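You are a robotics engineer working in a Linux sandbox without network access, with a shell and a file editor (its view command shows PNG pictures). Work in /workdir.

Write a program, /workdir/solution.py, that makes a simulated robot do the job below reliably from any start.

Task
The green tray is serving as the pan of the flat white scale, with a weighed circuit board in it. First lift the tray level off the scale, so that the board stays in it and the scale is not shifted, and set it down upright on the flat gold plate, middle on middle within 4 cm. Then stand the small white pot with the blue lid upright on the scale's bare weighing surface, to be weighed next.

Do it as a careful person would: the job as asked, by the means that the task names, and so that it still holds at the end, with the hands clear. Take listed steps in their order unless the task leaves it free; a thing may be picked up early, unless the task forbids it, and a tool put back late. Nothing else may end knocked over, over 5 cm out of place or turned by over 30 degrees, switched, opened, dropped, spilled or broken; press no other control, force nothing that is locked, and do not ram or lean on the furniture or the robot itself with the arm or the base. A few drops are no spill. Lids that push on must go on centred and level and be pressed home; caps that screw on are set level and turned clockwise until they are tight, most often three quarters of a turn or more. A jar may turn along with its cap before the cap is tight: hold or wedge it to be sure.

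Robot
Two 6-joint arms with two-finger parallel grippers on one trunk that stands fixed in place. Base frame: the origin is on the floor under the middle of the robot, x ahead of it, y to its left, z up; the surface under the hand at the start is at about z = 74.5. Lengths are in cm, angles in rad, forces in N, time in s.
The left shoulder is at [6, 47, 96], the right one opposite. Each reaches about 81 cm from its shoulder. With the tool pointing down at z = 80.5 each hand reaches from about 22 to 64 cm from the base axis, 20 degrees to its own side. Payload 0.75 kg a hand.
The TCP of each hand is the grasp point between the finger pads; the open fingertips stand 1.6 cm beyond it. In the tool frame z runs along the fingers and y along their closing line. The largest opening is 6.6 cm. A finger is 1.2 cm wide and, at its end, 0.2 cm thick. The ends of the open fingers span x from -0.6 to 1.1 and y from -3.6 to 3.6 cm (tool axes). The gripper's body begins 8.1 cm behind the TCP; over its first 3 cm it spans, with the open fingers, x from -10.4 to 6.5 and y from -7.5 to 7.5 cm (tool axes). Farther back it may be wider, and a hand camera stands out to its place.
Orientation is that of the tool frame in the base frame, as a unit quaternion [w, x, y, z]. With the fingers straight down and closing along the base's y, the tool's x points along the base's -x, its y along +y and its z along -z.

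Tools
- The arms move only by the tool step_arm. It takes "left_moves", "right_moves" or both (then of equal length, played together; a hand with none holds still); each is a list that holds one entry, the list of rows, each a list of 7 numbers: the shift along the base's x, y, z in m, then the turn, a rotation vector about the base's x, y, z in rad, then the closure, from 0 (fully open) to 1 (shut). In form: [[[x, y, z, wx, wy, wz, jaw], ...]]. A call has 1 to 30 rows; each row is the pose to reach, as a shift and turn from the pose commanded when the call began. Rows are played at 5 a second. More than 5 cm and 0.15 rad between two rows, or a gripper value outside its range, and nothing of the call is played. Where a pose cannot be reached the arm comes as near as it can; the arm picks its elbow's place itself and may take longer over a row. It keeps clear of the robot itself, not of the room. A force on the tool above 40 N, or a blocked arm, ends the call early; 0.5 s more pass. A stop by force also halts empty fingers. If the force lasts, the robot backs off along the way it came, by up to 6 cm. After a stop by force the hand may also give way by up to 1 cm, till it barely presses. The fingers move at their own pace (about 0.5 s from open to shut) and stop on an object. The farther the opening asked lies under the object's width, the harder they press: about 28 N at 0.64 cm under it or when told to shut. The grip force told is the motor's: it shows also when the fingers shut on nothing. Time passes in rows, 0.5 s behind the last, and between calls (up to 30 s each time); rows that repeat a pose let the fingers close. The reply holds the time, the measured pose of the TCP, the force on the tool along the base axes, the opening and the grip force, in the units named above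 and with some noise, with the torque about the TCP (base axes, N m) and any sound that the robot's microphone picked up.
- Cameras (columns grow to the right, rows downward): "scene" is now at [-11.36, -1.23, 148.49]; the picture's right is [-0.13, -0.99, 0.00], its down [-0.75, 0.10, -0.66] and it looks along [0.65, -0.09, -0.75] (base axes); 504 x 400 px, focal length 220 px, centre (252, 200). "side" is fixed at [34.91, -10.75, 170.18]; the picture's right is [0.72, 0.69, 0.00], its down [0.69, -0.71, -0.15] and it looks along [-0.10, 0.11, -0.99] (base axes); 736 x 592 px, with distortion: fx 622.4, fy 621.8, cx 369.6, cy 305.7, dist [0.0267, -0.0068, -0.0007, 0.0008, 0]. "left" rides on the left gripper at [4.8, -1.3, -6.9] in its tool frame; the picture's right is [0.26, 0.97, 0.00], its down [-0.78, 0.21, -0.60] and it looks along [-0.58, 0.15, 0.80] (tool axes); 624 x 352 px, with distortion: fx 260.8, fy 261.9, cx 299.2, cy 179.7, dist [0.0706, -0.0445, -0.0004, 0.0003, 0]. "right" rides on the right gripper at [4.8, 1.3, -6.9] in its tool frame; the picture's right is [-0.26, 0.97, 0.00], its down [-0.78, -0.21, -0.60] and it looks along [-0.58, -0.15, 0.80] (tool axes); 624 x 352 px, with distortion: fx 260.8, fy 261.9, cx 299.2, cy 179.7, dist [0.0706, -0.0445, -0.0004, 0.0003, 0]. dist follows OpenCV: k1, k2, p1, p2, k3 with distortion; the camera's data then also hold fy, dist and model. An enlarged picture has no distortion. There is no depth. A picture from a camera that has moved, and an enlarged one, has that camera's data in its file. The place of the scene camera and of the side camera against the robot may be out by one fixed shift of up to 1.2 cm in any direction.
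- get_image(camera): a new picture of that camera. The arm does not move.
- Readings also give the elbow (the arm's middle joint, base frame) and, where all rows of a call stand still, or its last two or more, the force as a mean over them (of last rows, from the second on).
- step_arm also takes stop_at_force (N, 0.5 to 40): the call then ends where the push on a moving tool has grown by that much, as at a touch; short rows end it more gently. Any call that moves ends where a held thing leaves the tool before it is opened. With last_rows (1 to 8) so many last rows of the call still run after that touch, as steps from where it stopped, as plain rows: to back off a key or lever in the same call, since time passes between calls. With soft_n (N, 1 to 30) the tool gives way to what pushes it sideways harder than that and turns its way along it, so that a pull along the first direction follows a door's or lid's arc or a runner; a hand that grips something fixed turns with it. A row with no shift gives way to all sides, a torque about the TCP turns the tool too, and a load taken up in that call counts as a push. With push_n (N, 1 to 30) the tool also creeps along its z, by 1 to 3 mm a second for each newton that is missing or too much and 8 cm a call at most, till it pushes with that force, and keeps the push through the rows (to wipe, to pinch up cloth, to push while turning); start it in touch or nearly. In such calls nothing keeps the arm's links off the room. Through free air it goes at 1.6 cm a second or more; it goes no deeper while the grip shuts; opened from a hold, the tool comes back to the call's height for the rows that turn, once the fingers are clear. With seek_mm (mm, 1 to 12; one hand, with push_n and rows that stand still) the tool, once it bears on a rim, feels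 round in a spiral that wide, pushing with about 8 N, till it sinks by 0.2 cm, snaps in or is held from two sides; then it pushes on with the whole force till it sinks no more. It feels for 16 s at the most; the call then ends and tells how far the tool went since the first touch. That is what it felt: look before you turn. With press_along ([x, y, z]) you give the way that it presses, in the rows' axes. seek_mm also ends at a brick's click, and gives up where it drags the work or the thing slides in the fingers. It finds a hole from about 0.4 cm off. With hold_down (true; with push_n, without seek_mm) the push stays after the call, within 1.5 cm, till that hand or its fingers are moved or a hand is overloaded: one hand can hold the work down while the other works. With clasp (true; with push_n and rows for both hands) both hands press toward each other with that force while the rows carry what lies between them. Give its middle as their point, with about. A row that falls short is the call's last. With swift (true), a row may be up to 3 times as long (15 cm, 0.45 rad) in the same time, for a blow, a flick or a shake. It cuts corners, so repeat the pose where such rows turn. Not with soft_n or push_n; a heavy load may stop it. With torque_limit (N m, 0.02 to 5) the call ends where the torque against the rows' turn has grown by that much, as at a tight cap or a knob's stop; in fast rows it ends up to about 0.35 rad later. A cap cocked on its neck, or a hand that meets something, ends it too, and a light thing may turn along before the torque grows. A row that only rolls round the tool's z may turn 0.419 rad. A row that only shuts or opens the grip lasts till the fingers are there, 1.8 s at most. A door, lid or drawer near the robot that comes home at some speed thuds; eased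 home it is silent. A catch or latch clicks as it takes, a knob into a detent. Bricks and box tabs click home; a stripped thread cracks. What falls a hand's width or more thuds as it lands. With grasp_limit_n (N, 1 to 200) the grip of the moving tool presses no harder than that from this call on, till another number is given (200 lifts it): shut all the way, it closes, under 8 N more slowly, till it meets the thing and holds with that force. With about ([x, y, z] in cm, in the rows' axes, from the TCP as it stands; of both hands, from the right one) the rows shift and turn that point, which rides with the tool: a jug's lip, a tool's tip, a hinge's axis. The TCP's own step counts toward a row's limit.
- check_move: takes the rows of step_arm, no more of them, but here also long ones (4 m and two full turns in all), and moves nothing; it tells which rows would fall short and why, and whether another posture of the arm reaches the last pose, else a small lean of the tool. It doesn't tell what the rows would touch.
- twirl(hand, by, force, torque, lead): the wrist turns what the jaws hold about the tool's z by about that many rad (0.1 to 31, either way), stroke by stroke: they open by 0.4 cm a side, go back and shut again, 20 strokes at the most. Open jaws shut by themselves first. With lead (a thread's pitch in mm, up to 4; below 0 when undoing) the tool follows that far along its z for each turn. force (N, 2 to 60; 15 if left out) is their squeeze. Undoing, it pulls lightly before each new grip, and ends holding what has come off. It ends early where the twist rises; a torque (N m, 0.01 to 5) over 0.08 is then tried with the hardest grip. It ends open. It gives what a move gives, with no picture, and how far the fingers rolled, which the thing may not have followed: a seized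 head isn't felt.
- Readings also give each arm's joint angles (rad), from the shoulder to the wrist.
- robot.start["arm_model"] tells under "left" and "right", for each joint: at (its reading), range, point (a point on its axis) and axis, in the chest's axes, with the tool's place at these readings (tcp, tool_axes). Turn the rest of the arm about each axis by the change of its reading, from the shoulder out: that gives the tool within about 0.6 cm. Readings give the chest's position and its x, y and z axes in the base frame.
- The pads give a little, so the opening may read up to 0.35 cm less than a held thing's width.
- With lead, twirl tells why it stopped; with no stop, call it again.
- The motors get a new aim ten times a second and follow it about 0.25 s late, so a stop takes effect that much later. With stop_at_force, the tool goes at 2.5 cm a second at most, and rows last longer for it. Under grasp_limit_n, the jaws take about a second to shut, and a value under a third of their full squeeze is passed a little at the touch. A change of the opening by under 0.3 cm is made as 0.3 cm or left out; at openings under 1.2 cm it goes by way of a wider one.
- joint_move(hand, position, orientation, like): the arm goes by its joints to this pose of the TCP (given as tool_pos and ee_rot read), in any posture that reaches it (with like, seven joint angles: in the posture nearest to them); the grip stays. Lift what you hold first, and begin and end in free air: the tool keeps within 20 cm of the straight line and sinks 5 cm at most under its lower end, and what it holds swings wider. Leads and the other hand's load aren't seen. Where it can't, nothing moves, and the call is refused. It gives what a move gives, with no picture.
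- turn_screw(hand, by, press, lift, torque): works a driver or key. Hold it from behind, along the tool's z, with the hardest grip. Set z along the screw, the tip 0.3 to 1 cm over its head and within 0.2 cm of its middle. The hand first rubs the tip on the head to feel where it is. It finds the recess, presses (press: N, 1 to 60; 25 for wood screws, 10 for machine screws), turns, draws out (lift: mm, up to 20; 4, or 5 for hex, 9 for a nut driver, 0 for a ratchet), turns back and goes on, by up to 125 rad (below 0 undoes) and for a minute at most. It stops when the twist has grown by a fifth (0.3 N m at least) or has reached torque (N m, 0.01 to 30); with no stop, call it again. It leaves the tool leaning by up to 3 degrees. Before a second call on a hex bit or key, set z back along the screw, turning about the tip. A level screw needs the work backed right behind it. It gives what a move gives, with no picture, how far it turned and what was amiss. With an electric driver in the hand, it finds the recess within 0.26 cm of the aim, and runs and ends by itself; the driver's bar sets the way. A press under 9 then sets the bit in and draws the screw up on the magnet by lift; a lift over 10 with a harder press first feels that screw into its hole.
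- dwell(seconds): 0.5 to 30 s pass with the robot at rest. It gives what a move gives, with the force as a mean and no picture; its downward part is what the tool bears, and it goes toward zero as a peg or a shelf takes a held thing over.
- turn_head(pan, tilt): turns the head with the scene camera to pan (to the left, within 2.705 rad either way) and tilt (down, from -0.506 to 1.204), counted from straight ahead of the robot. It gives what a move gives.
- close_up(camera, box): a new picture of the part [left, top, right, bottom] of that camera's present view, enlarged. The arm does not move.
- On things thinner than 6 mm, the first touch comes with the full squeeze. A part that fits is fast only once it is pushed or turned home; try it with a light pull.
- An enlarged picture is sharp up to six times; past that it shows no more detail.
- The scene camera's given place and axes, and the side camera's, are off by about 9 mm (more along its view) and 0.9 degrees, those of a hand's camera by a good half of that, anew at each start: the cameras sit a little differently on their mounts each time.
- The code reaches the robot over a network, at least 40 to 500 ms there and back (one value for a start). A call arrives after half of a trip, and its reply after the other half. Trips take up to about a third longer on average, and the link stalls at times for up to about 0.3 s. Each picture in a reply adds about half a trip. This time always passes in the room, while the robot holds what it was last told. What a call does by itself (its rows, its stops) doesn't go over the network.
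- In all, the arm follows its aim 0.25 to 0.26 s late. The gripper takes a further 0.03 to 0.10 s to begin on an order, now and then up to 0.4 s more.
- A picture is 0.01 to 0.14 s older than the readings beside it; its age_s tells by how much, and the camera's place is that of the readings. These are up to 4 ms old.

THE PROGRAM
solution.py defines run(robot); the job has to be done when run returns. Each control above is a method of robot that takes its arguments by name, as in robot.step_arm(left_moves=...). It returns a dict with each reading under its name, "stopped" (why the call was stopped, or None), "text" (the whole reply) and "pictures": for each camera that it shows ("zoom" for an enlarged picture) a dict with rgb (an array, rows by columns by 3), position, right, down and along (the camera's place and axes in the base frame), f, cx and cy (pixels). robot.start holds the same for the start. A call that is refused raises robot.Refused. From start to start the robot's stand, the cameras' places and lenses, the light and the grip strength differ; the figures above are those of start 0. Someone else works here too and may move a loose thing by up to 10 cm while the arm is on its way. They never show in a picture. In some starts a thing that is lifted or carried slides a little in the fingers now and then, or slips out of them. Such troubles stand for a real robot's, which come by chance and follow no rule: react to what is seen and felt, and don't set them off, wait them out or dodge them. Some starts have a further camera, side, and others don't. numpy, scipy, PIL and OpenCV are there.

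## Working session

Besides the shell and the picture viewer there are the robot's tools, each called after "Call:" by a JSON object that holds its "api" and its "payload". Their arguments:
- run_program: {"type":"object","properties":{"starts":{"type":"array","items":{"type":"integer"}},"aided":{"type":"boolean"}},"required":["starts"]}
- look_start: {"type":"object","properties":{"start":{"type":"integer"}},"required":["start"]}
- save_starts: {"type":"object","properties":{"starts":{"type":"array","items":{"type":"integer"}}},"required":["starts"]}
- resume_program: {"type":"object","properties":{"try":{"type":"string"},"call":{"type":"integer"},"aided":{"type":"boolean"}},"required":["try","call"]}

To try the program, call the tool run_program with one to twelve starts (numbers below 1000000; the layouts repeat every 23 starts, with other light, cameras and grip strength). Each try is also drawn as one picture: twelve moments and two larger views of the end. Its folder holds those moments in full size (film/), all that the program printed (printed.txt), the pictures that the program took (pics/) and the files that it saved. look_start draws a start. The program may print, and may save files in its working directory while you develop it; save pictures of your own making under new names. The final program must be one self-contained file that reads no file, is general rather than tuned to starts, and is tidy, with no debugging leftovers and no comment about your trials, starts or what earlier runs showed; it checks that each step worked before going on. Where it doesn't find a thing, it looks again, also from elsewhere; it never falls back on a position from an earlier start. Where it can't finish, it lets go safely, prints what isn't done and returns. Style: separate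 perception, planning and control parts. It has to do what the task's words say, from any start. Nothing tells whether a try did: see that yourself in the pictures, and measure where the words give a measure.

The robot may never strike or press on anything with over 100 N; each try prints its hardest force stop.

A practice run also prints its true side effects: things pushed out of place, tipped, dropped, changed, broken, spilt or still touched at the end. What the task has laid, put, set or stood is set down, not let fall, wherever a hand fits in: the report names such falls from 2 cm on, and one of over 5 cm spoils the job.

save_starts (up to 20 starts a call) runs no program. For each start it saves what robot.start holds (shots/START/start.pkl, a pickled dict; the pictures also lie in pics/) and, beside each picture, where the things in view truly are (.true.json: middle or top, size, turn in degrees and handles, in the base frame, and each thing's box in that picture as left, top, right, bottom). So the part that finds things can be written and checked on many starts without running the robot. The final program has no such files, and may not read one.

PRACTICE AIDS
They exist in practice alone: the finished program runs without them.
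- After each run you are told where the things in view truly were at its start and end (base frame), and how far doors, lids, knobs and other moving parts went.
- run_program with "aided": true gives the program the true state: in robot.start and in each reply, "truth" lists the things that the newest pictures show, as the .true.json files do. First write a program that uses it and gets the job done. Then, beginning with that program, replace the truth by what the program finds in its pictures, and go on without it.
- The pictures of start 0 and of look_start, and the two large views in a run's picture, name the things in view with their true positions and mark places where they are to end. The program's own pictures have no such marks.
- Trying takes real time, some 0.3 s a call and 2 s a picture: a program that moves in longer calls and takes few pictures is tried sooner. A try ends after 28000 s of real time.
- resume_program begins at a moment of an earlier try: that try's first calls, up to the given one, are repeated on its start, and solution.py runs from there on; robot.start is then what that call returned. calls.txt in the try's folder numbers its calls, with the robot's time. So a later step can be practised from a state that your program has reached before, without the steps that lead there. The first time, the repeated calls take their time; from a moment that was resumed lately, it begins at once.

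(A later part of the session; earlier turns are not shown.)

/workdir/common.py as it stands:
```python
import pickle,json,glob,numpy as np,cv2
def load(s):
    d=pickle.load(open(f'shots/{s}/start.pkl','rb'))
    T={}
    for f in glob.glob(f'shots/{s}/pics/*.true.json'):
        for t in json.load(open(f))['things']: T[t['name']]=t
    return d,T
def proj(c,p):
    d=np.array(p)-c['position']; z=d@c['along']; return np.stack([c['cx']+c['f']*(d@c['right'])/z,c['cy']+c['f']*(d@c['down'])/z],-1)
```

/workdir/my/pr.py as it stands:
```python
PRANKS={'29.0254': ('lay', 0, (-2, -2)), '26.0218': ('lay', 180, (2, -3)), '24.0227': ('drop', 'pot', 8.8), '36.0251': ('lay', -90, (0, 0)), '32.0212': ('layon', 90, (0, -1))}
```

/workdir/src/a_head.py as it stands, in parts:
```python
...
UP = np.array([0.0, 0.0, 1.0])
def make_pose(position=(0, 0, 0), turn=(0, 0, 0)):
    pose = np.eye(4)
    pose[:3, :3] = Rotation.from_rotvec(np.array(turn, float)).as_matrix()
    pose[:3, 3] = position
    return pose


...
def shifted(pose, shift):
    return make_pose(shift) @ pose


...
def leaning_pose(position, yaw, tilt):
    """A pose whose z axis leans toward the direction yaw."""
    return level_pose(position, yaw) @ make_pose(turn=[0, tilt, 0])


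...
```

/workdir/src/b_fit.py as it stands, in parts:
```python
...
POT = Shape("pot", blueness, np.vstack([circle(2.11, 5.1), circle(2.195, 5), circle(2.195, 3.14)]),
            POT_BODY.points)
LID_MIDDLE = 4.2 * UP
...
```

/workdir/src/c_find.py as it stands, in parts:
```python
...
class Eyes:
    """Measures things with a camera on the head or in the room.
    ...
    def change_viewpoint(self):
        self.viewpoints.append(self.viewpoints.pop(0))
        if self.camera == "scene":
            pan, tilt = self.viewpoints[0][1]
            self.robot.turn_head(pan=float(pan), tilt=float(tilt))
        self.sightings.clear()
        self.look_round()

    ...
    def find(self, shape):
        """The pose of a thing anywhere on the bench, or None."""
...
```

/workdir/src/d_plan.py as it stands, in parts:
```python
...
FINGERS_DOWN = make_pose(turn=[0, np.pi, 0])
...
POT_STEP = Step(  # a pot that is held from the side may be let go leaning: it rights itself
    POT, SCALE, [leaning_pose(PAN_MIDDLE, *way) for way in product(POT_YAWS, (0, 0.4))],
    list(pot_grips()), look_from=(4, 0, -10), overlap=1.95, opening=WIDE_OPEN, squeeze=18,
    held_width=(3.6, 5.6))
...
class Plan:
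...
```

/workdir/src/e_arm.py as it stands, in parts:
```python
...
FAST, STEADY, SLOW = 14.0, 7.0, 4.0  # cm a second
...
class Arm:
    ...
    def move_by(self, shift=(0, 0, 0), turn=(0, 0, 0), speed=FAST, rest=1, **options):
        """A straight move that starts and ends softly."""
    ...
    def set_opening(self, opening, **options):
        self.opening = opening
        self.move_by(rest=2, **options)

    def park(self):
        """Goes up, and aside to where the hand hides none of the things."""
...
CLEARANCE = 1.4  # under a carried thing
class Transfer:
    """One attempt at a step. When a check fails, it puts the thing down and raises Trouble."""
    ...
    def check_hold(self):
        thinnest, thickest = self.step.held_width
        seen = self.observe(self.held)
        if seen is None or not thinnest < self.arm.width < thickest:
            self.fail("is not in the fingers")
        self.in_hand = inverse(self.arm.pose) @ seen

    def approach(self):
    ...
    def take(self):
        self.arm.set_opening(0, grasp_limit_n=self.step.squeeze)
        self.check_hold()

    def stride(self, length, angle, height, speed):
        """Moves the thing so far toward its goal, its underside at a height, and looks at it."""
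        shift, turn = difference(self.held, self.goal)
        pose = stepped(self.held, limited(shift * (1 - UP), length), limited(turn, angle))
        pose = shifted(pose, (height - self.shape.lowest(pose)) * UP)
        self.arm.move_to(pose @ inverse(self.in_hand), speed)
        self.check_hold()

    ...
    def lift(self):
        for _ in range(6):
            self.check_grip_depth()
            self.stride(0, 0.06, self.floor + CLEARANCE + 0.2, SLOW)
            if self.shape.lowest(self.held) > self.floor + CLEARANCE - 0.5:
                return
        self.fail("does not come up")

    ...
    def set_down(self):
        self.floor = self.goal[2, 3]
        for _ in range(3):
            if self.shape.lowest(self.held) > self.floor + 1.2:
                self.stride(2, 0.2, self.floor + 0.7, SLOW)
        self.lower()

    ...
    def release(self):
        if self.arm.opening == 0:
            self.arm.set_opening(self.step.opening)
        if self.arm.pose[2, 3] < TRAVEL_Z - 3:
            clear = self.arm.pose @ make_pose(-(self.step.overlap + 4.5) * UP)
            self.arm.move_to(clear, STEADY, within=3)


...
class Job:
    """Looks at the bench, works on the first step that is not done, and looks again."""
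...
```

```bash
cd /workdir && cat src/e_arm.py
```

```text
# ----------------------------------------------------------------------------------------
# Control: one arm
# ----------------------------------------------------------------------------------------

ROW_TIME = 0.2
MAX_ROWS = 30
FAST, STEADY, SLOW = 14.0, 7.0, 4.0  # cm a second
TRAVEL_Z = BENCH_Z + 15
TOUCH_FORCE, BLOCKED_FORCE = 10.0, 20.0


class Arm:
    """An arm whose readings are put right by what its own camera sees."""

    def __init__(self, robot, side):
        self.robot, self.side = robot, side
        self.reading = robot.start
        self.opening = WIDE_OPEN
        self.error = np.zeros(3), np.zeros(3)
        self.mount = inverse(self.read_pose) @ camera_pose(robot.start["pictures"][side])
        self.mount_known = False

    @property
    def read_pose(self):
        w, x, y, z = self.reading[f"{self.side}_ee_rot"]
        return make_pose(self.reading[f"{self.side}_tool_pos"],
                         Rotation.from_quat([x, y, z, w]).as_rotvec())

    @property
    def pose(self):
        return stepped(self.read_pose, *self.error)

    @property
    def width(self):
        return self.reading[f"{self.side}_width"]

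    @property
    def upward_force(self):
        return self.reading[f"{self.side}_force"][2]

    def move_by(self, shift=(0, 0, 0), turn=(0, 0, 0), speed=FAST, rest=1, **options):
        """A straight move that starts and ends softly."""
        count = max(np.linalg.norm(shift) / (speed * ROW_TIME), np.linalg.norm(turn) / 0.09, 1)
        shares = np.linspace(0, 1, int(np.ceil(count)) + 1)
        shares = np.r_[shares ** 2 * (3 - 2 * shares), np.ones(rest)]
        for first in range(1, len(shares), MAX_ROWS):
            part = shares[first:first + MAX_ROWS] - shares[first - 1]
            rows = np.c_[np.outer(part, np.r_[np.divide(shift, 100), turn]),
                         np.full(len(part), 1 - self.opening / WIDE_OPEN)]
            self.reading = self.robot.step_arm(**{f"{self.side}_moves": [rows.tolist()]}, **options)
            if self.reading["stopped"]:
                raise Trouble(self.reading["stopped"].split(";")[0])

    def move_to(self, target, speed=FAST, within=np.inf):
        """Goes to a pose, making up for what the soft joints fall short; gives the miss."""
        for _ in range(3):
            self.move_by(*difference(self.pose, target), speed)
            miss = np.linalg.norm(difference(self.pose, target)[0])
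            if miss < within or self.upward_force > BLOCKED_FORCE:
                break
        return miss

    def set_opening(self, opening, **options):
        self.opening = opening
        self.move_by(rest=2, **options)

    def park(self):
        """Goes up, and aside to where the hand hides none of the things."""
        if self.pose[2, 3] < TRAVEL_Z - 3:
            self.move_to(shifted(self.pose, (TRAVEL_Z - self.pose[2, 3]) * UP), within=3)
        self.opening = WIDE_OPEN
        shift, turn = difference(self.pose, parking_pose(self.side))
        if np.linalg.norm(shift) > 5 or np.linalg.norm(turn) > 0.3:
            self.move_to(parking_pose(self.side), within=4)

    def look(self):
        """The view of the hand's camera, placed by where it sees the fingertips."""
        picture = self.robot.get_image(camera=self.side)["pictures"][self.side]
        if not self.mount_known and self.width > WIDE_OPEN - 0.1:
            fit = fit_outline(View(picture, self.mount), Fingertips(), np.eye(4), MOUNT)
            if fit.matched > GOOD_SUPPORT:
                self.mount, self.mount_known = inverse(fit.pose) @ self.mount, True
        return View(picture, self.pose @ self.mount)

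    def correct(self, seen, known):
        """Takes note that a thing which the hand sees at one pose is known to be at another."""
        self.error = difference(self.read_pose, known @ inverse(seen) @ self.pose)


# ----------------------------------------------------------------------------------------
# Control: taking a thing, carrying it and setting it down
# ----------------------------------------------------------------------------------------

CLEARANCE = 1.4  # under a carried thing


class Transfer:
    """One attempt at a step. When a check fails, it puts the thing down and raises Trouble."""

    def __init__(self, eyes, arm, step, plan, thing, base):
        self.eyes, self.arm, self.step, self.plan = eyes, arm, step, plan
        self.shape, self.thing, self.base = step.thing, thing, base
        self.in_hand = inverse(plan.grip)
        self.floor = max(self.shape.lowest(thing), base[2, 3] + SCALE.height)  # top of the way

    @property
    def held(self):
        return self.arm.pose @ self.in_hand

    @property
    def goal(self):
        return self.base @ self.plan.place

    def run(self):
        try:
            self.approach()
            self.take()
            self.lift()
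            self.carry()
            self.set_down()
        except (Trouble, self.arm.robot.Refused):
            with suppress(Trouble):
                self.put_down_here()
            raise
        finally:
            self.release()

    def fail(self, what):
        raise Trouble(f"the {self.shape.name} {what}")

    def observe(self, guess):
        """The thing's pose, or None. The hand hides the pot from all but its own camera."""
        view = self.arm.look() if self.shape is POT else self.eyes.look_closely(self.shape, guess)
        return pose_if_good(best_fit(fit_outline(view, self.shape, shifted(guess, -drop * UP), FREE)
                                     for drop in (0, 1, 2)))

    def align(self, doubt, shifts):
        """Puts the arm right against the thing, which the hand looks for at several shifts."""
        view = self.arm.look()
        fit = best_fit(fit_outline(view, self.shape, shifted(self.thing, shift), doubt)
                       for shift in shifts)
        if fit.support < 0.5:
            self.fail("is not to be seen from the hand")
        if self.shape is POT:  # so small a thing tells where the hand is, but not how it is turned
            self.arm.correct(*(make_pose(transform(pose, LID_MIDDLE))
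                               for pose in (fit.pose, self.thing)))
        else:
            self.arm.correct(fit.pose, self.thing)

    def check_unmoved(self):
        seen = self.observe(self.thing)
        if seen is None or flat_distance(seen, self.thing) > 1.5:
            self.fail("is no longer where it was")

    def check_hold(self):
        thinnest, thickest = self.step.held_width
        seen = self.observe(self.held)
        if seen is None or not thinnest < self.arm.width < thickest:
            self.fail("is not in the fingers")
        self.in_hand = inverse(self.arm.pose) @ seen

    def approach(self):
        arm, step, tool = self.arm, self.step, self.thing @ self.plan.grip
        arm.move_to(tool @ make_pose(step.look_from), within=4)
        if self.eyes.is_gone(self.shape, self.thing):
            self.fail("is no longer where it was")
        self.align(WIDE, [np.zeros(3), *(3 * np.eye(3)), *(-3 * np.eye(3))])
        arm.opening = step.opening
        arm.move_to(tool @ make_pose(-(step.overlap + 1.5) * UP), within=0.8)
        self.check_unmoved()
        self.align(FREE if self.shape is POT else FINE, [np.zeros(3)])
        if arm.move_to(tool, SLOW, within=0.35) > 0.8:
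            self.fail("did not get between the fingers")
        self.check_unmoved()

    def take(self):
        self.arm.set_opening(0, grasp_limit_n=self.step.squeeze)
        self.check_hold()

    def stride(self, length, angle, height, speed):
        """Moves the thing so far toward its goal, its underside at a height, and looks at it."""
        shift, turn = difference(self.held, self.goal)
        pose = stepped(self.held, limited(shift * (1 - UP), length), limited(turn, angle))
        pose = shifted(pose, (height - self.shape.lowest(pose)) * UP)
        self.arm.move_to(pose @ inverse(self.in_hand), speed)
        self.check_hold()

    def check_grip_depth(self):
        if (self.in_hand @ self.plan.grip)[2, 3] > 0.55 * self.step.overlap:
            self.fail("has slid too far in the fingers")

    def lift(self):
        for _ in range(6):
            self.check_grip_depth()
            self.stride(0, 0.06, self.floor + CLEARANCE + 0.2, SLOW)
            if self.shape.lowest(self.held) > self.floor + CLEARANCE - 0.5:
                return
        self.fail("does not come up")

    def carry(self):
        for length in [2.5] + [6.5] * 12:
            base = self.eyes.find_flat(self.step.base)
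            if base is not None:
                self.base = base
            if flat_distance(self.held, self.goal) < 1.2 and angle_between(self.held, self.goal) < 0.2:
                return
            self.check_grip_depth()
            self.stride(length, 0.07 * length, self.floor + CLEARANCE, STEADY)
        self.fail(f"does not get over the {self.step.base.name}")

    def set_down(self):
        self.floor = self.goal[2, 3]
        for _ in range(3):
            if self.shape.lowest(self.held) > self.floor + 1.2:
                self.stride(2, 0.2, self.floor + 0.7, SLOW)
        self.lower()

    def lower(self):
        """Goes down in short steps until the thing bears on something."""
        for _ in range(24):
            before, gap = self.arm.pose[2, 3], self.shape.lowest(self.held) - self.floor
            self.arm.move_by(-np.clip(gap - 0.6, 0.4, 2) * UP, speed=SLOW)
            stalled = before - self.arm.pose[2, 3] < 0.15
            if stalled and self.arm.upward_force > (TOUCH_FORCE if gap < 1 else BLOCKED_FORCE):
                self.arm.move_by(0.7 * UP, speed=SLOW)  # unloads the soft joints; the hand stays
                return
        self.fail("does not touch down")

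    def put_down_here(self):
        if self.arm.opening > 0:
            return
        self.arm.set_opening(0)
        if self.arm.width > self.step.held_width[0]:
            if overhangs(self.step, self.held, self.base):
                self.stride(5, 0, self.floor + CLEARANCE, STEADY)
            self.lower()

    def release(self):
        if self.arm.opening == 0:
            self.arm.set_opening(self.step.opening)
        if self.arm.pose[2, 3] < TRAVEL_Z - 3:
            clear = self.arm.pose @ make_pose(-(self.step.overlap + 4.5) * UP)
            self.arm.move_to(clear, STEADY, within=3)


# ----------------------------------------------------------------------------------------
# Control: the job
# ----------------------------------------------------------------------------------------

ATTEMPTS = 10


class Job:
    """Looks at the bench, works on the first step that is not done, and looks again."""

    def __init__(self, robot):
        self.robot = robot
        self.eyes = Eyes(robot)
        self.arms = {side: Arm(robot, side) for side in SIDES}
        self.reaches = {side: Reach(robot.start, side) for side in SIDES}
        self.undone = list(STEPS)
        self.failed_grips = []

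    def locate(self, step):
        """The poses of a step's thing and base, from the first viewpoint that shows both."""
        for _ in range(len(self.eyes.viewpoints)):
            thing, base = self.eyes.find(step.thing), self.eyes.find_flat(step.base)
            if thing is not None and base is not None:
                return thing, base
            self.eyes.change_viewpoint()
        raise Trouble(f"the {(step.thing if thing is None else step.base).name} is not to be seen")

    def survey(self):
        """With both hands clear: the first step that is not done and its poses, or None."""
        for arm in self.arms.values():
            arm.park()
        for number, step in enumerate(STEPS):
            self.undone = STEPS[number:]
            thing, base = self.locate(step)
            if not is_in_place(step, thing, base):
                return step, thing, base
            if step is TRAY_STEP and not self.eyes.sees_board_in(thing):
                print("The circuit board is not to be seen in the tray.")
        self.undone = []
        return None

    def attempt(self, step, thing, base):
        plan = plan_transfer(self.reaches, step, thing, base, self.failed_grips)
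        self.failed_grips.append(thing @ plan.grip)
        Transfer(self.eyes, self.arms[plan.side], step, plan, thing, base).run()
        self.failed_grips.clear()

    def run(self):
        for attempts_left in range(ATTEMPTS, -1, -1):
            try:
                work = self.survey()
                if work is None or not attempts_left:
                    return
                self.attempt(*work)
            except (Trouble, self.robot.Refused) as trouble:
                print(f"Looking again: {trouble}.")


def run(robot):
    job = Job(robot)
    job.run()
    for step in job.undone:
        print(f"Not done: {step}.")
    if not job.undone:
        print("Done: the tray is on the gold plate and the pot stands on the scale.")
```

```bash
cd /workdir && cat src/dbg.py src/prank.py mkprank.py mk.sh tr.sh lg.py; ls runs | tail -20
```

```text
import pickle as _pk, time as _tm
np.set_printoptions(precision=2,suppress=True,linewidth=200)
_LOG=[];_TR={}
def fmt(p): return f"{p[:3,3].round(2)} r{np.degrees(Rotation.from_matrix(p[:3,:3]).as_rotvec()).round(1)}"
class _Spy:
    def __init__(s,r): s._r=r; s.start=r.start; s.Refused=r.Refused
    def __getattr__(s,n):
        f=getattr(s._r,n)
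        def g(**k):
            r=f(**k); t=''
            for x in r.get('truth') or []:
                if x['name'] in('green parts tray','parcel desiccant pot','parts scale','build plate'):
                    v=f"{x['centre']} y{x['yaw']:.0f} t{x['tilt']} z{x['foot_top_z'][0]}"
                    if _TR.get(x['name'])!=v: t+=f" TRUE {x['name'].split()[-1]} {v}"; _TR[x['name']]=v
            if n=='step_arm':
                h='left' if 'left_moves' in k else 'right'; m=np.array(k[h+'_moves'][0][-1]); q=r[h+'_ee_rot']
                w=np.degrees((Rotation.from_quat([*q[1:],q[0]])*Rotation.from_quat([0,1,0,0]).inv()).as_rotvec())
                print(f"{r['clock']:5.1f} {h[0]} by {(m[:3]*100).round(1)} {np.degrees(m[3:6]).round(0)} -> {r[h+'_tool_pos']} {w.round(1)} F{np.round(r[h+'_force'])} w{r[h+'_width']} g{r[h+'_finger_force']}",*[f'{a}={b}' for a,b in k.items() if 'moves' not in a],r['stopped'] or '',*[f'{x}:{r[x]}' for x in r if x not in s.start and 'allow' not in x and 'stops so' not in x and 'mean' not in x],t)
            elif t or n not in('get_image','close_up'): print('     ',n,t)
            if r.get('pictures'): _LOG.append((n,k,r))
            return r
        return g
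_fo=fit_outline
def fit_outline(view,shape,guess,*a,**k):
    f=_fo(view,shape,guess,*a,**k)
    if view.focal[0]>400 or view.dist.any(): print(f"        fit {getattr(shape,'name','fingers')} {'hand' if view.dist.any() else 'zoom'} #{len(_LOG)-1} {fmt(f.pose)} s{f.support:.2f} h{f.hidden:.2f}")
    return f
_run=run
def run(robot):
    import io,contextlib
    buf=io.StringIO()
    try:
        with contextlib.redirect_stdout(buf): _run(_Spy(robot))
    finally:
        open('trace.txt','w').write(buf.getvalue()); print(*[l for l in buf.getvalue().splitlines() if l[:1].isupper()],sep='\n')
        if SAVE: _pk.dump(_LOG,open('log.pkl','wb'))
SAVE=True


def _fresh(spy):
    st=dict(spy.start); pics=dict(st['pictures'])
    for c in ('scene','left','right'):
        r=spy.get_image(camera=c); pics[c]=r['pictures'][c]
    st.update({k:v for k,v in r.items() if k in st}); st['pictures']=pics; spy.start=st
def _lay(spy,heading,offset,lean=0.55,turn=1.1):
    job=Job(spy)
    for a in job.arms.values(): a.park()
    pot=job.eyes.find(POT); base=shifted(pot,[0,0,-1.8])
    grip=leaning_pose(LID_MIDDLE,0,0)@make_pose(turn=-lean*np.array([-np.sin(heading),np.cos(heading),0]))@FINGERS_DOWN@make_pose([-0.2,0,-0.55])
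    h=(heading+np.pi/2)%np.pi-np.pi/2; sg=1 if np.cos(h-heading)>0 else -1
    grip=leaning_pose(LID_MIDDLE,h,-sg*lean)@FINGERS_DOWN@make_pose([-0.2,0,-0.55])
    t=Transfer(job.eyes,job.arms['left'],POT_STEP,Plan('left',grip,leaning_pose([*offset,1.8],h,sg*turn)),pot,base)
    t.approach(); t.take(); t.lift()
    for _ in range(3): t.stride(6,0.5,t.floor+1.5,STEADY)
    t.set_down(); t.release(); job.arms['left'].park(); _fresh(spy); print('PRANK laid')
_real=_run
def _run(spy):
    name,*a=PRANKS.get(str(round(spy.start['left_tool_pos'][0]+spy.start['right_tool_pos'][1],0))+str(round(float(spy.start['pictures']['scene']['f']))),('none',))
    print('PRANK',name,a)
    if name=='lay': _lay(spy,np.radians(a[0]),a[1])
    if name=='layon': _real(spy); _fresh(spy); _lay(spy,np.radians(a[0]),a[1],*a[2:])
    if name=='view':
        init=Eyes.__init__
        def i2(s,r):
            init(s,r)
            for _ in range(a[0]): s.change_viewpoint()
        Eyes.__init__=i2
    if name=='moved':
        att=Job.attempt; seen={}
        def a2(s,step,thing,base):
            n=seen[step.thing.name]=seen.get(step.thing.name,0)+1
            if n==1: thing=shifted(thing,[*a[0],0])
            if n==2: base=s.eyes.sightings[step.base]=shifted(base,[*a[1],0])
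            att(s,step,thing,base)
        Job.attempt=a2
    if name=='drop':
        carry=Transfer.carry; done=[]
        def c2(s):
            if s.shape.name==a[0] and not done:
                done.append(1); s.stride(2.5,0,s.floor+CLEARANCE,STEADY); s.stride(a[1]-2.5,0,s.floor+CLEARANCE,STEADY)
                s.arm.set_opening(s.arm.width+0.5); s.arm.move_by(4*UP); s.arm.set_opening(0); s.check_hold()
            carry(s)
        Transfer.carry=c2
    _real(spy)
import sys,os
from common import load
P={}
for a in sys.argv[1:]:
    s,p=a.split('=');d,_=load(int(s))
    P[str(round(d['left_tool_pos'][0]+d['right_tool_pos'][1],0))+str(round(float(d['pictures']['scene']['f'])))]=eval(p)
assert len(P)==len(sys.argv)-1
open('my/pr.py','w').write(f"PRANKS={P!r}\n")
os.system('./mk.sh src/dbg.py src/prank.py my/pr.py')
#!/bin/sh
cd /workdir; cat src/a_head.py src/b_fit.py src/c_find.py src/d_plan.py src/e_arm.py "$@" > solution.py; python3 -c "import solution"
#!/bin/sh
# tr.sh run from to : compact trace
sed -n "$2,$3p" runs/$1/trace.txt | grep -v "${4:-fit gold\|fit scale\|close_up  TRUE}" | sed 's/fit //; s/green //; s/  */ /g; s/\[ /[/g; s/ \]/]/g; s/-0\. /0 /g; s/\. / /g; s/\.\]/]/g' | cut -c1-190
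import sys,pickle,cv2,numpy as np
from mont import montage
def pics(run):
    L=pickle.load(open(f'runs/{run}/log.pkl','rb'))
    return [list(r['pictures'].values())[0] for n,k,r in L]
if __name__=='__main__':
    ims=[]
    for a in sys.argv[3:]:
        run,idx=a.split(':'); P=pics(run)
        for i in idx.split(','): ims.append((f'{run}#{i}',np.asarray(P[int(i)]['rgb'])))
    cols=int(sys.argv[2])
    w=max(i.shape[1] for _,i in ims);h=max(i.shape[0] for _,i in ims)
    s=min(1,1900/(cols*w))
    montage(ims,cols,int(w*s),int(h*s),sys.argv[1])
007_start9
008_start15
008_start16
008_start17
008_start18
008_start19
008_start20
008_start21
008_start7
009_start12
009_start19
009_start22
009_start23
009_start30
009_start31
010_start24
010_start25
010_start26
010_start32
010_start33
```

```bash
cd /workdir && cat runs/010_start25/printed.txt | head -30; wc -l runs/010_start25/trace.txt; ./tr.sh 010_start25 1 140 | cut -c1-220
```

```text
PRANK lay [180, (2, -3)]
PRANK laid
Looking again: the green tray is not to be seen from the hand.
Looking again: the green tray is not to be seen from the hand.
Looking again: the green tray is not to be seen from the hand.
Looking again: the green tray is not to be seen from the hand.
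Looking again: the green tray is not to be seen from the hand.
Looking again: the green tray is not to be seen from the hand.
Looking again: the green tray is not to be seen from the hand.
Looking again: the green tray is not to be seen from the hand.
Looking again: the green tray is not to be seen from the hand.
Looking again: the green tray is not to be seen from the hand.
Not done: setting the green tray on the gold plate.
Not done: setting the pot on the scale.
191 runs/010_start25/trace.txt
PRANK lay [180, (2, -3)]
 2.2 l by [-7.3 15.1 -4] [-1 -1 -0] -> [30.04, 33.86, 98.65] [0.1 0.3 0.1] F[12 -8 4] w6.6 g0.1 TRUE tray [37.0, 5.0, 78.8] y-90 t0 z76.3 TRUE plate [32.0, -16.0, 74.8] y-90 t1 z74.3 TRUE po
 4.8 r by [-3.5 -22.6 -3.3] [1 0 -0] -> [29.98, -33.93, 98.81] [-0.1 0.7 -0.1] F[11 8 4] w6.6 g0.1 
 pot zoom #1 [32.64 23.28 74.9] r[1 -0.8 -43.3] s0.97 h0.00
 7.5 l by [4.9 -10.6 -8.6] [0 31 -0] -> [34.63, 23.74, 90.22] [-0.6 30.9 0.5] F[-15 10 -2] w6.6 g0.0 
 pot zoom #2 [32.56 23.24 74.9] r[0 0 -0.3] s0.97 h0.00
 fingers hand #3 [0.07 0.06 0.33] r[0.1 0 -0.2] s1.00 h0.00
 pot hand #3 [31.69 23.06 74.8] r[-0.4 1 0.1] s1.00 h0.00
 9.3 l by [-0.6 -0.7 -7.9] [0 1 -1] -> [34.42, 22.98, 82.74] [-0.2 31 0] F[5 -2 5] w6.6 g0.1 
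 pot hand #4 [32.85 23.3 74.94] r[-1.7 1.1 -0.2] s1.00 h0.00
 pot hand #5 [32.86 23.28 74.95] r[-2 1 -0.4] s1.00 h0.00
 11.4 l by [-1.9 0.2 -3.3] [0 1 -0] -> [32.55, 23.11, 79.35] [0.1 31.4 -0.2] F[6 -2 5] w6.6 g0.1 
 pot hand #6 [32.68 23.12 74.87] r[-1.7 0.9 0] s1.00 h0.00
 14.0 l by [0 0 0] [0 0 0] -> [32.37, 23.15, 79.22] [0 31.6 -0.2] F[-3 2 4] w4.27 g15.9 grasp_limit_n=18 
 pot hand #7 [32.7 23.1 74.84] r[-2.1 0.3 1.2] s1.00 h0.00
 15.6 l by [-0.3 0 1.8] [0 -3 0] -> [31.77, 23.33, 79.96] [0.9 30 0.1] F[15 -8 -7] w4.27 g16.0 TRUE pot [31.4, 23.2, 77.6] y-90 t2 z75.1
 pot hand #8 [32.21 23.33 75.58] r[-1.4 -1.2 2.2] s1.00 h0.00
 16.9 l by [-0.3 0 1.1] [0 -3 -0] -> [31.54, 23.28, 81.09] [1.4 26.3 -0.2] F[13 -8 -7] w4.27 g16.1 TRUE pot [31.3, 23.1, 78.8] y-90 t5 z76.1
 pot hand #9 [32.24 23.3 76.72] r[-1.2 -4.6 2.2] s1.00 h0.00
 19.1 l by [0.3 -3.1 0.3] [1 -29 -1] -> [31.85, 20.24, 81.49] [2.9 -2.4 -0.8] F[11 -12 -6] w4.27 g15.8 TRUE pot [32.5, 19.8, 79.6] y-91 t34 z76.1
 pot hand #10 [34.61 20.36 77.69] r[-0.2 -32.4 1] s1.00 h0.00
 21.2 l by [-1.6 -0.1 -0.7] [1 -29 -1] -> [30.54, 19.83, 81.49] [2.8 -32 -1.3] F[5 -8 -1] w4.27 g16.3 TRUE pot [31.4, 19.2, 80.1] y-92 t61 z76.6
 get_image TRUE pot [31.4, 19.2, 80.1] y-92 t62 z76.6
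 pot hand #11 [34.89 19.81 79.23] r[-1.6 -61.1 -0.8] s1.00 h0.00
 22.4 l by [-0.3 0.3 -0.8] [1 -2 1] -> [30.34, 20.01, 81.18] [3.3 -34.2 0.1] F[4 -3 5] w4.27 g16.3 TRUE pot [31.2, 19.5, 79.8] y-90 t63 z76.4
 pot hand #12 [34.78 20.11 79.05] r[-0.5 -63.1 0.7] s0.99 h0.04
 23.8 l by [-0.1 0.2 -1.3] [1 0 -0] -> [30.22, 20.37, 79.81] [4.4 -34.3 -0.2] F[1 -3 6] w4.27 g16.3 TRUE pot [31.0, 19.9, 78.4] y-90 t64 z74.9
 pot hand #13 [34.64 20.51 77.66] r[0.7 -62.7 -0.3] s0.96 h0.03
 25.0 l by [0 0 -0.4] [0 0 0] -> [30.22, 20.35, 79.51] [4.3 -34.5 -0.2] F[2 -5 6] w4.27 g16.1 TRUE pot [31.0, 19.9, 78.1] y-90 t64 z74.6
 26.0 l by [0 0 -0.4] [0 0 0] -> [30.21, 20.39, 79.08] [4.4 -34.5 -0.3] F[2 -3 6] w4.27 g16.1 TRUE pot [31.0, 19.9, 77.7] y-90 t64 z74.2
 27.0 l by [0 0 -0.4] [0 0 0] -> [30.16, 20.37, 78.76] [4.3 -34.6 -0.3] F[-1 0 9] w4.27 g16.4 TRUE pot [31.0, 19.9, 77.6] y-90 t72 z74.2
 27.9 l by [0 0 -0.4] [0 0 0] -> [30.12, 20.38, 78.22] [4.4 -34.5 -0.6] F[-1 1 7] w4.27 g16.3 TRUE pot [31.0, 19.9, 77.3] y-90 t83 z74.3
 28.9 l by [0 0 -0.4] [0 0 0] -> [30.13, 20.43, 77.88] [4.4 -34.5 -0.5] F[0 1 8] w4.27 g15.1 TRUE pot [31.0, 19.9, 77.1] y-90 t89 z74.3
 30.5 l by [0 0 -0.4] [0 0 0] -> [30.11, 20.37, 77.55] [4.4 -34.6 -0.5] F[-2 5 11] w4.25 g16.6 TRUE pot [31.0, 19.9, 77.0] y-90 t97 z73.9
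 31.5 l by [0 0 -0.4] [0 0 0] -> [30.15, 20.32, 77.51] [4.3 -34.8 -0.6] F[-6 7 18] w4.22 g15.9 TRUE pot [31.0, 19.9, 77.0] y-90 t97 z73.8
 32.5 l by [0 0 0.7] [0 0 0] -> [30.09, 20.37, 77.5] [4.5 -34.6 -1] F[2 -1 0] w4.22 g15.7 TRUE pot [30.9, 19.9, 77.0] y-90 t97 z73.8
 33.9 l by [0 0 0] [0 0 0] -> [29.98, 20.49, 77.43] [4.7 -34.2 -0.5] F[1 -4 -0] w6.6 g0.0 TRUE pot [30.9, 19.8, 77.0] y-90 t97 z73.7
 35.7 l by [-3.6 -0.5 5.3] [0 0 0] -> [26.51, 20.08, 82.11] [5.5 -33.9 -0.6] F[5 -11 -9] w6.6 g0.1 
 37.0 l by [0 0 7.3] [0 0 0] -> [26.34, 20.49, 89.09] [6.4 -33.6 -0.8] F[0 3 -11] w6.6 g0.0 
 39.2 l by [3.1 13.4 9.3] [-6 34 1] -> [29.39, 33.39, 98.76] [-1.1 0.8 1.1] F[-3 0 -10] w6.6 g0.0 
PRANK laid
 41.8 l by [-7.3 15.1 -4] [-1 -1 -0] -> [22.21, 48.36, 95.47] [-2.3 -0.5 1] F[12 0 5] w6.6 g0.1 
 43.8 l by [7.8 -14.4 3] [2 0 -1] -> [29.69, 34.17, 98.3] [-0.1 -0.2 0.1] F[-10 7 -7] w6.6 g0.0 
 46.4 r by [-3.5 -22.6 -3.3] [1 0 -0] -> [26.35, -56.43, 96.02] [1.3 -0.9 -0.1] F[-1 2 5] w6.6 g0.0 
 49.0 r by [3.6 22.4 2.5] [-1 1 0] -> [29.87, -34.26, 98.22] [0.2 0.3 -0.3] F[-10 -6 -5] w6.6 g0.0 
 tray zoom #18 [37.28 5.07 76.9] r[0.2 0.1 -0.3] s0.98 h0.00
 53.0 r by [2.4 29.7 -3.9] [6 0 0] -> [32.58, -4.73, 93.91] [5.2 -0.1 -0.1] F[-9 -17 -5] w6.6 g0.0 
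 tray zoom #21 [37.27 5.07 76.9] r[0.2 0.1 -0.3] s0.97 h0.03
 fingers hand #22 [0 0 0] r[0 0 0] s0.00 h0.00
 tray hand #22 [37.28 5.07 76.9] r[0.2 0.1 -0.3] s0.00 h0.48
 tray hand #22 [40.28 5.07 76.9] r[0.2 0.1 -0.3] s0.00 h0.64
 tray hand #22 [37.28 8.07 76.9] r[0.2 0.1 -0.3] s0.00 h0.93
 tray hand #22 [37.28 5.07 79.9] r[0.2 0.1 -0.3] s0.00 h1.00
 tray hand #22 [34.28 5.07 76.9] r[0.2 0.1 -0.3] s0.00 h0.31
 tray hand #22 [37.28 2.07 76.9] r[0.2 0.1 -0.3] s0.00 h0.63
 tray hand #22 [37.28 5.07 73.9] r[0.2 0.1 -0.3] s0.00 h0.55
Looking again: the tray is not to be seen from the hand.
 56.5 r by [-2.6 -29.3 4.6] [-5 0 0] -> [30.06, -33.48, 98.6] [0.7 0.7 0.1] F[11 8 1] w6.6 g0.0 
 tray zoom #24 [37.28 5.07 76.9] r[0.2 0.1 -0.3] s0.98 h0.00
 60.2 r by [2.2 28.9 -4.3] [5 -1 -0] -> [32.13, -5.13, 94.17] [5.2 -0.7 -0.2] F[-11 -17 -4] w6.6 g0.0 
 tray zoom #26 [37.27 5.07 76.9] r[0.2 0.1 -0.3] s0.97 h0.03
 fingers hand #27 [0 0 0] r[0 0 0] s0.00 h0.00
 tray hand #27 [37.28 5.07 76.9] r[0.2 0.1 -0.3] s0.00 h0.50
 tray hand #27 [40.28 5.07 76.9] r[0.2 0.1 -0.3] s0.00 h0.64
 tray hand #27 [37.28 8.07 76.9] r[0.2 0.1 -0.3] s0.00 h0.87
 tray hand #27 [37.28 5.07 79.9] r[0.2 0.1 -0.3] s0.00 h1.00
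 tray hand #27 [34.28 5.07 76.9] r[0.2 0.1 -0.3] s0.00 h0.35
 tray hand #27 [37.28 2.07 76.9] r[0.2 0.1 -0.3] s0.00 h0.62
 tray hand #27 [37.28 5.07 73.9] r[0.2 0.1 -0.3] s0.00 h0.55
Looking again: the tray is not to be seen from the hand.
 63.6 r by [-2.1 -28.9 4.3] [-5 1 0] -> [30.13, -33.38, 98.61] [0.6 0.7 -0.1] F[10 7 0] w6.6 g0.0 
 tray zoom #29 [37.28 5.07 76.9] r[0.2 0.1 -0.3] s0.98 h0.00
 68.7 r by [-1.8 30.8 -5.6] [5 -15 90] -> [28.28, -3.24, 93.06] [5.2 -12.9 89.6] F[-8 -16 -3] w6.6 g0.0 
 tray zoom #31 [37.28 5.07 76.9] r[0.2 0.1 -0.3] s0.94 h0.17
 fingers hand #32 [0 0 0] r[0 0 0] s0.00 h0.00
 tray hand #32 [37.28 5.07 76.9] r[0.2 0.1 -0.3] s0.00 h0.90
 tray hand #32 [40.28 5.07 76.9] r[0.2 0.1 -0.3] s0.00 h0.46
 tray hand #32 [37.28 8.07 76.9] r[0.2 0.1 -0.3] s0.00 h0.83
 tray hand #32 [37.28 5.07 79.9] r[0.2 0.1 -0.3] s0.00 h0.82
 tray hand #32 [34.28 5.07 76.9] r[0.2 0.1 -0.3] s0.00 h0.76
 tray hand #32 [37.28 2.07 76.9] r[0.2 0.1 -0.3] s0.00 h1.00
 tray hand #32 [37.28 5.07 73.9] r[0.2 0.1 -0.3] s0.00 h0.85
Looking again: the tray is not to be seen from the hand.
 73.7 r by [1.7 -30.8 5.4] [-5 13 -90] -> [30.12, -33.47, 98.51] [-1 -0.2 0.7] F[10 8 1] w6.6 g0.1 
 tray zoom #34 [37.28 5.07 76.91] r[0.2 0.1 -0.3] s0.97 h0.00
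 78.8 r by [-2 37.7 -3.3] [23 13 -89] -> [27.91, 3.68, 95.06] [21 12.1 -88.4] F[-6 -12 1] w6.6 g0.1 
 tray zoom #36 [37.27 5.07 76.91] r[0.2 0.1 -0.3] s0.97 h0.18
 fingers hand #37 [0 0 0] r[0 0 0] s0.00 h0.00
 tray hand #37 [37.28 5.07 76.91] r[0.2 0.1 -0.3] s0.00 h0.80
 tray hand #37 [40.28 5.07 76.91] r[0.2 0.1 -0.3] s0.00 h0.00
 tray hand #37 [37.28 8.07 76.91] r[0.2 0.1 -0.3] s0.00 h0.74
 tray hand #37 [37.28 5.07 79.91] r[0.2 0.1 -0.3] s0.00 h0.00
 tray hand #37 [34.28 5.07 76.91] r[0.2 0.1 -0.3] s0.00 h0.86
 tray hand #37 [37.28 2.07 76.91] r[0.2 0.1 -0.3] s0.00 h0.75
 tray hand #37 [37.28 5.07 73.91] r[0.2 0.1 -0.3] s0.00 h0.83
Looking again: the tray is not to be seen from the hand.
 83.6 r by [2.1 -37.7 3.4] [-21 -12 88] -> [30.22, -33.36, 98.62] [0.1 2.1 -0.1] F[10 8 2] w6.6 g0.1 
 tray zoom #39 [37.28 5.07 76.9] r[0.2 0.1 -0.3] s0.98 h0.00
 87.2 r by [2 28.8 -4.3] [6 -2 -0] -> [32.05, -5.15, 94.32] [5.5 -0.5 -0.3] F[-10 -17 -4] w6.6 g0.0 
 tray zoom #41 [37.28 5.07 76.9] r[0.2 0.1 -0.3] s0.98 h0.03
 fingers hand #42 [0 0 0] r[0 0 0] s0.00 h0.00
 tray hand #42 [37.28 5.07 76.9] r[0.2 0.1 -0.3] s0.00 h0.50
 tray hand #42 [40.28 5.07 76.9] r[0.2 0.1 -0.3] s0.00 h0.66
 tray hand #42 [37.28 8.07 76.9] r[0.2 0.1 -0.3] s0.00 h0.78
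 tray hand #42 [37.28 5.07 79.9] r[0.2 0.1 -0.3] s0.00 h1.00
 tray hand #42 [34.28 5.07 76.9] r[0.2 0.1 -0.3] s0.00 h0.33
 tray hand #42 [37.28 2.07 76.9] r[0.2 0.1 -0.3] s0.00 h0.64
 tray hand #42 [37.28 5.07 73.9] r[0.2 0.1 -0.3] s0.00 h0.57
Looking again: the tray is not to be seen from the hand.
 90.8 r by [-2 -28.9 4.2] [-6 0 0] -> [30.28, -33.51, 98.46] [0.7 0.8 0.1] F[11 6 1] w6.6 g0.1 
 tray zoom #44 [37.28 5.07 76.9] r[0.2 0.1 -0.3] s0.99 h0.00
 94.0 l by [-2.4 -19.8 -6.9] [-5 -23 1] -> [27.46, 14.8, 91.36] [-4.6 -22.6 0.7] F[-5 13 0] w6.6 g0.2 
 tray zoom #46 [37.28 5.07 76.9] r[0.2 0.1 -0.3] s0.98 h0.15
 fingers hand #47 [0 0 0] r[0 0 0] s0.00 h0.00
 tray hand #47 [37.28 5.07 76.9] r[0.2 0.1 -0.3] s0.00 h1.00
 tray hand #47 [40.28 5.07 76.9] r[0.2 0.1 -0.3] s0.00 h1.00
 tray hand #47 [37.28 8.07 76.9] r[0.2 0.1 -0.3] s0.00 h0.94
 tray hand #47 [37.28 5.07 79.9] r[0.2 0.1 -0.3] s0.00 h0.87
 tray hand #47 [34.28 5.07 76.9] r[0.2 0.1 -0.3] s0.00 h0.88
 tray hand #47 [37.28 2.07 76.9] r[0.2 0.1 -0.3] s0.00 h1.00
 tray hand #47 [37.28 5.07 73.9] r[0.2 0.1 -0.3] s0.00 h0.74
Looking again: the tray is not to be seen from the hand.
 97.0 l by [2.5 19.2 7.1] [5 23 -1] -> [29.89, 33.45, 97.82] [0 0.8 0.1] F[-1 -2 -9] w6.6 g0.1 
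 tray zoom #49 [37.28 5.07 76.91] r[0.2 0.1 -0.3] s0.98 h0.00
102.1 r by [-1.9 30.9 -5.4] [5 -15 90] -> [28.16, -3.14, 93.1] [5.4 -13.3 90] F[-7 -16 -3] w6.6 g0.1 
 tray zoom #51 [37.27 5.07 76.91] r[0.2 0.1 -0.3] s0.95 h0.19
 fingers hand #52 [0 0 0] r[0 0 0] s0.00 h0.00
 tray hand #52 [37.28 5.07 76.91] r[0.2 0.1 -0.3] s0.00 h0.92
 tray hand #52 [40.28 5.07 76.91] r[0.2 0.1 -0.3] s0.00 h0.46
 tray hand #52 [37.28 8.07 76.91] r[0.2 0.1 -0.3] s0.00 h0.82
 tray hand #52 [37.28 5.07 79.91] r[0.2 0.1 -0.3] s0.00 h0.83
 tray hand #52 [34.28 5.07 76.91] r[0.2 0.1 -0.3] s0.00 h0.78
 tray hand #52 [37.28 2.07 76.91] r[0.2 0.1 -0.3] s0.00 h1.00
```

```bash
cd /workdir && cat > src/prank.py <<'EOF'


def _lay(job,pot,heading,offset,lean=0.55,turn=1.1):
    base=shifted(pot,[0,0,-1.8])
    h=(heading+np.pi/2)%np.pi-np.pi/2; sg=1 if np.cos(h-heading)>0 else -1
    grip=leaning_pose(LID_MIDDLE,h,-sg*lean)@FINGERS_DOWN@make_pose([-0.2,0,-0.55])
    t=Transfer(job.eyes,job.arms['left'],POT_STEP,Plan('left',grip,leaning_pose([*offset,1.8],h,sg*turn)),pot,base)
    t.approach(); t.take(); t.lift()
    t.check_hold=lambda:None
    for _ in range(3): t.stride(6,0.5,t.floor+1.5,STEADY)
    t.set_down(); t.release(); print('PRANK laid')
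_real=_run
def _run(spy):
    name,*a=PRANKS.get(str(round(spy.start['left_tool_pos'][0]+spy.start['right_tool_pos'][1],0))+str(round(float(spy.start['pictures']['scene']['f']))),('none',))
    print('PRANK',name,a)
    if name in('lay','layon'):
        att=Job.attempt; done=[]
        def a3(s,step,thing,base):
            if step is POT_STEP and not done:
                done.append(1)
                if name=='layon':
                    att(s,step,thing,base); s.arms['left'].park(); thing=s.eyes.find(POT)
                _lay(s,thing,np.radians(a[0]),*a[1:])
            else: att(s,step,thing,base)
        Job.attempt=a3
    if name=='view':
        init=Eyes.__init__
        def i2(s,r):
            init(s,r)
            for _ in range(a[0]): s.change_viewpoint()
        Eyes.__init__=i2
    if name=='moved':
        att=Job.attempt; seen={}
        def a2(s,step,thing,base):
            n=seen[step.thing.name]=seen.get(step.thing.name,0)+1
            if n==1: thing=shifted(thing,[*a[0],0])
            if n==2: base=s.eyes.sightings[step.base]=shifted(base,[*a[1],0])
            att(s,step,thing,base)
        Job.attempt=a2
    if name=='drop':
        carry=Transfer.carry; done=[]
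        def c2(s):
            if s.shape.name==a[0] and not done:
                done.append(1); s.stride(2.5,0,s.floor+CLEARANCE,STEADY); s.stride(a[1]-2.5,0,s.floor+CLEARANCE,STEADY)
                s.arm.set_opening(s.arm.width+0.5); s.arm.move_by(4*UP); s.arm.set_opening(0); s.check_hold()
            carry(s)
        Transfer.carry=c2
    _real(spy)
EOF
python3 - <<'EOF'
from common import load
for s in range(0,34):
    d,t=load(s); print(s,'side' in d['pictures'],end='; ')
EOF
python3 mkprank.py "24=('lay',0,(0,0))" "25=('lay',180,(2,-3))" "32=('lay',60,(0,0))" "33=('layon',-100,(0,0))" "22=('layon',170,(0,0))" "23=('lay',-45,(0,0))"
```

```text
0 True; 1 True; 2 True; 3 True; 4 True; 5 True; 6 True; 7 True; 8 True; 9 True; 10 True; 11 True; 12 True; 13 True; 14 True; 15 True; 16 True; 17 True; 18 True; 19 True; 20 True; 21 True; 22 True; 23 True; 24 True; 25 True; 26 True; 27 True; 28 True; 29 True; 30 True; 31 True; 32 True; 33 True; 
```

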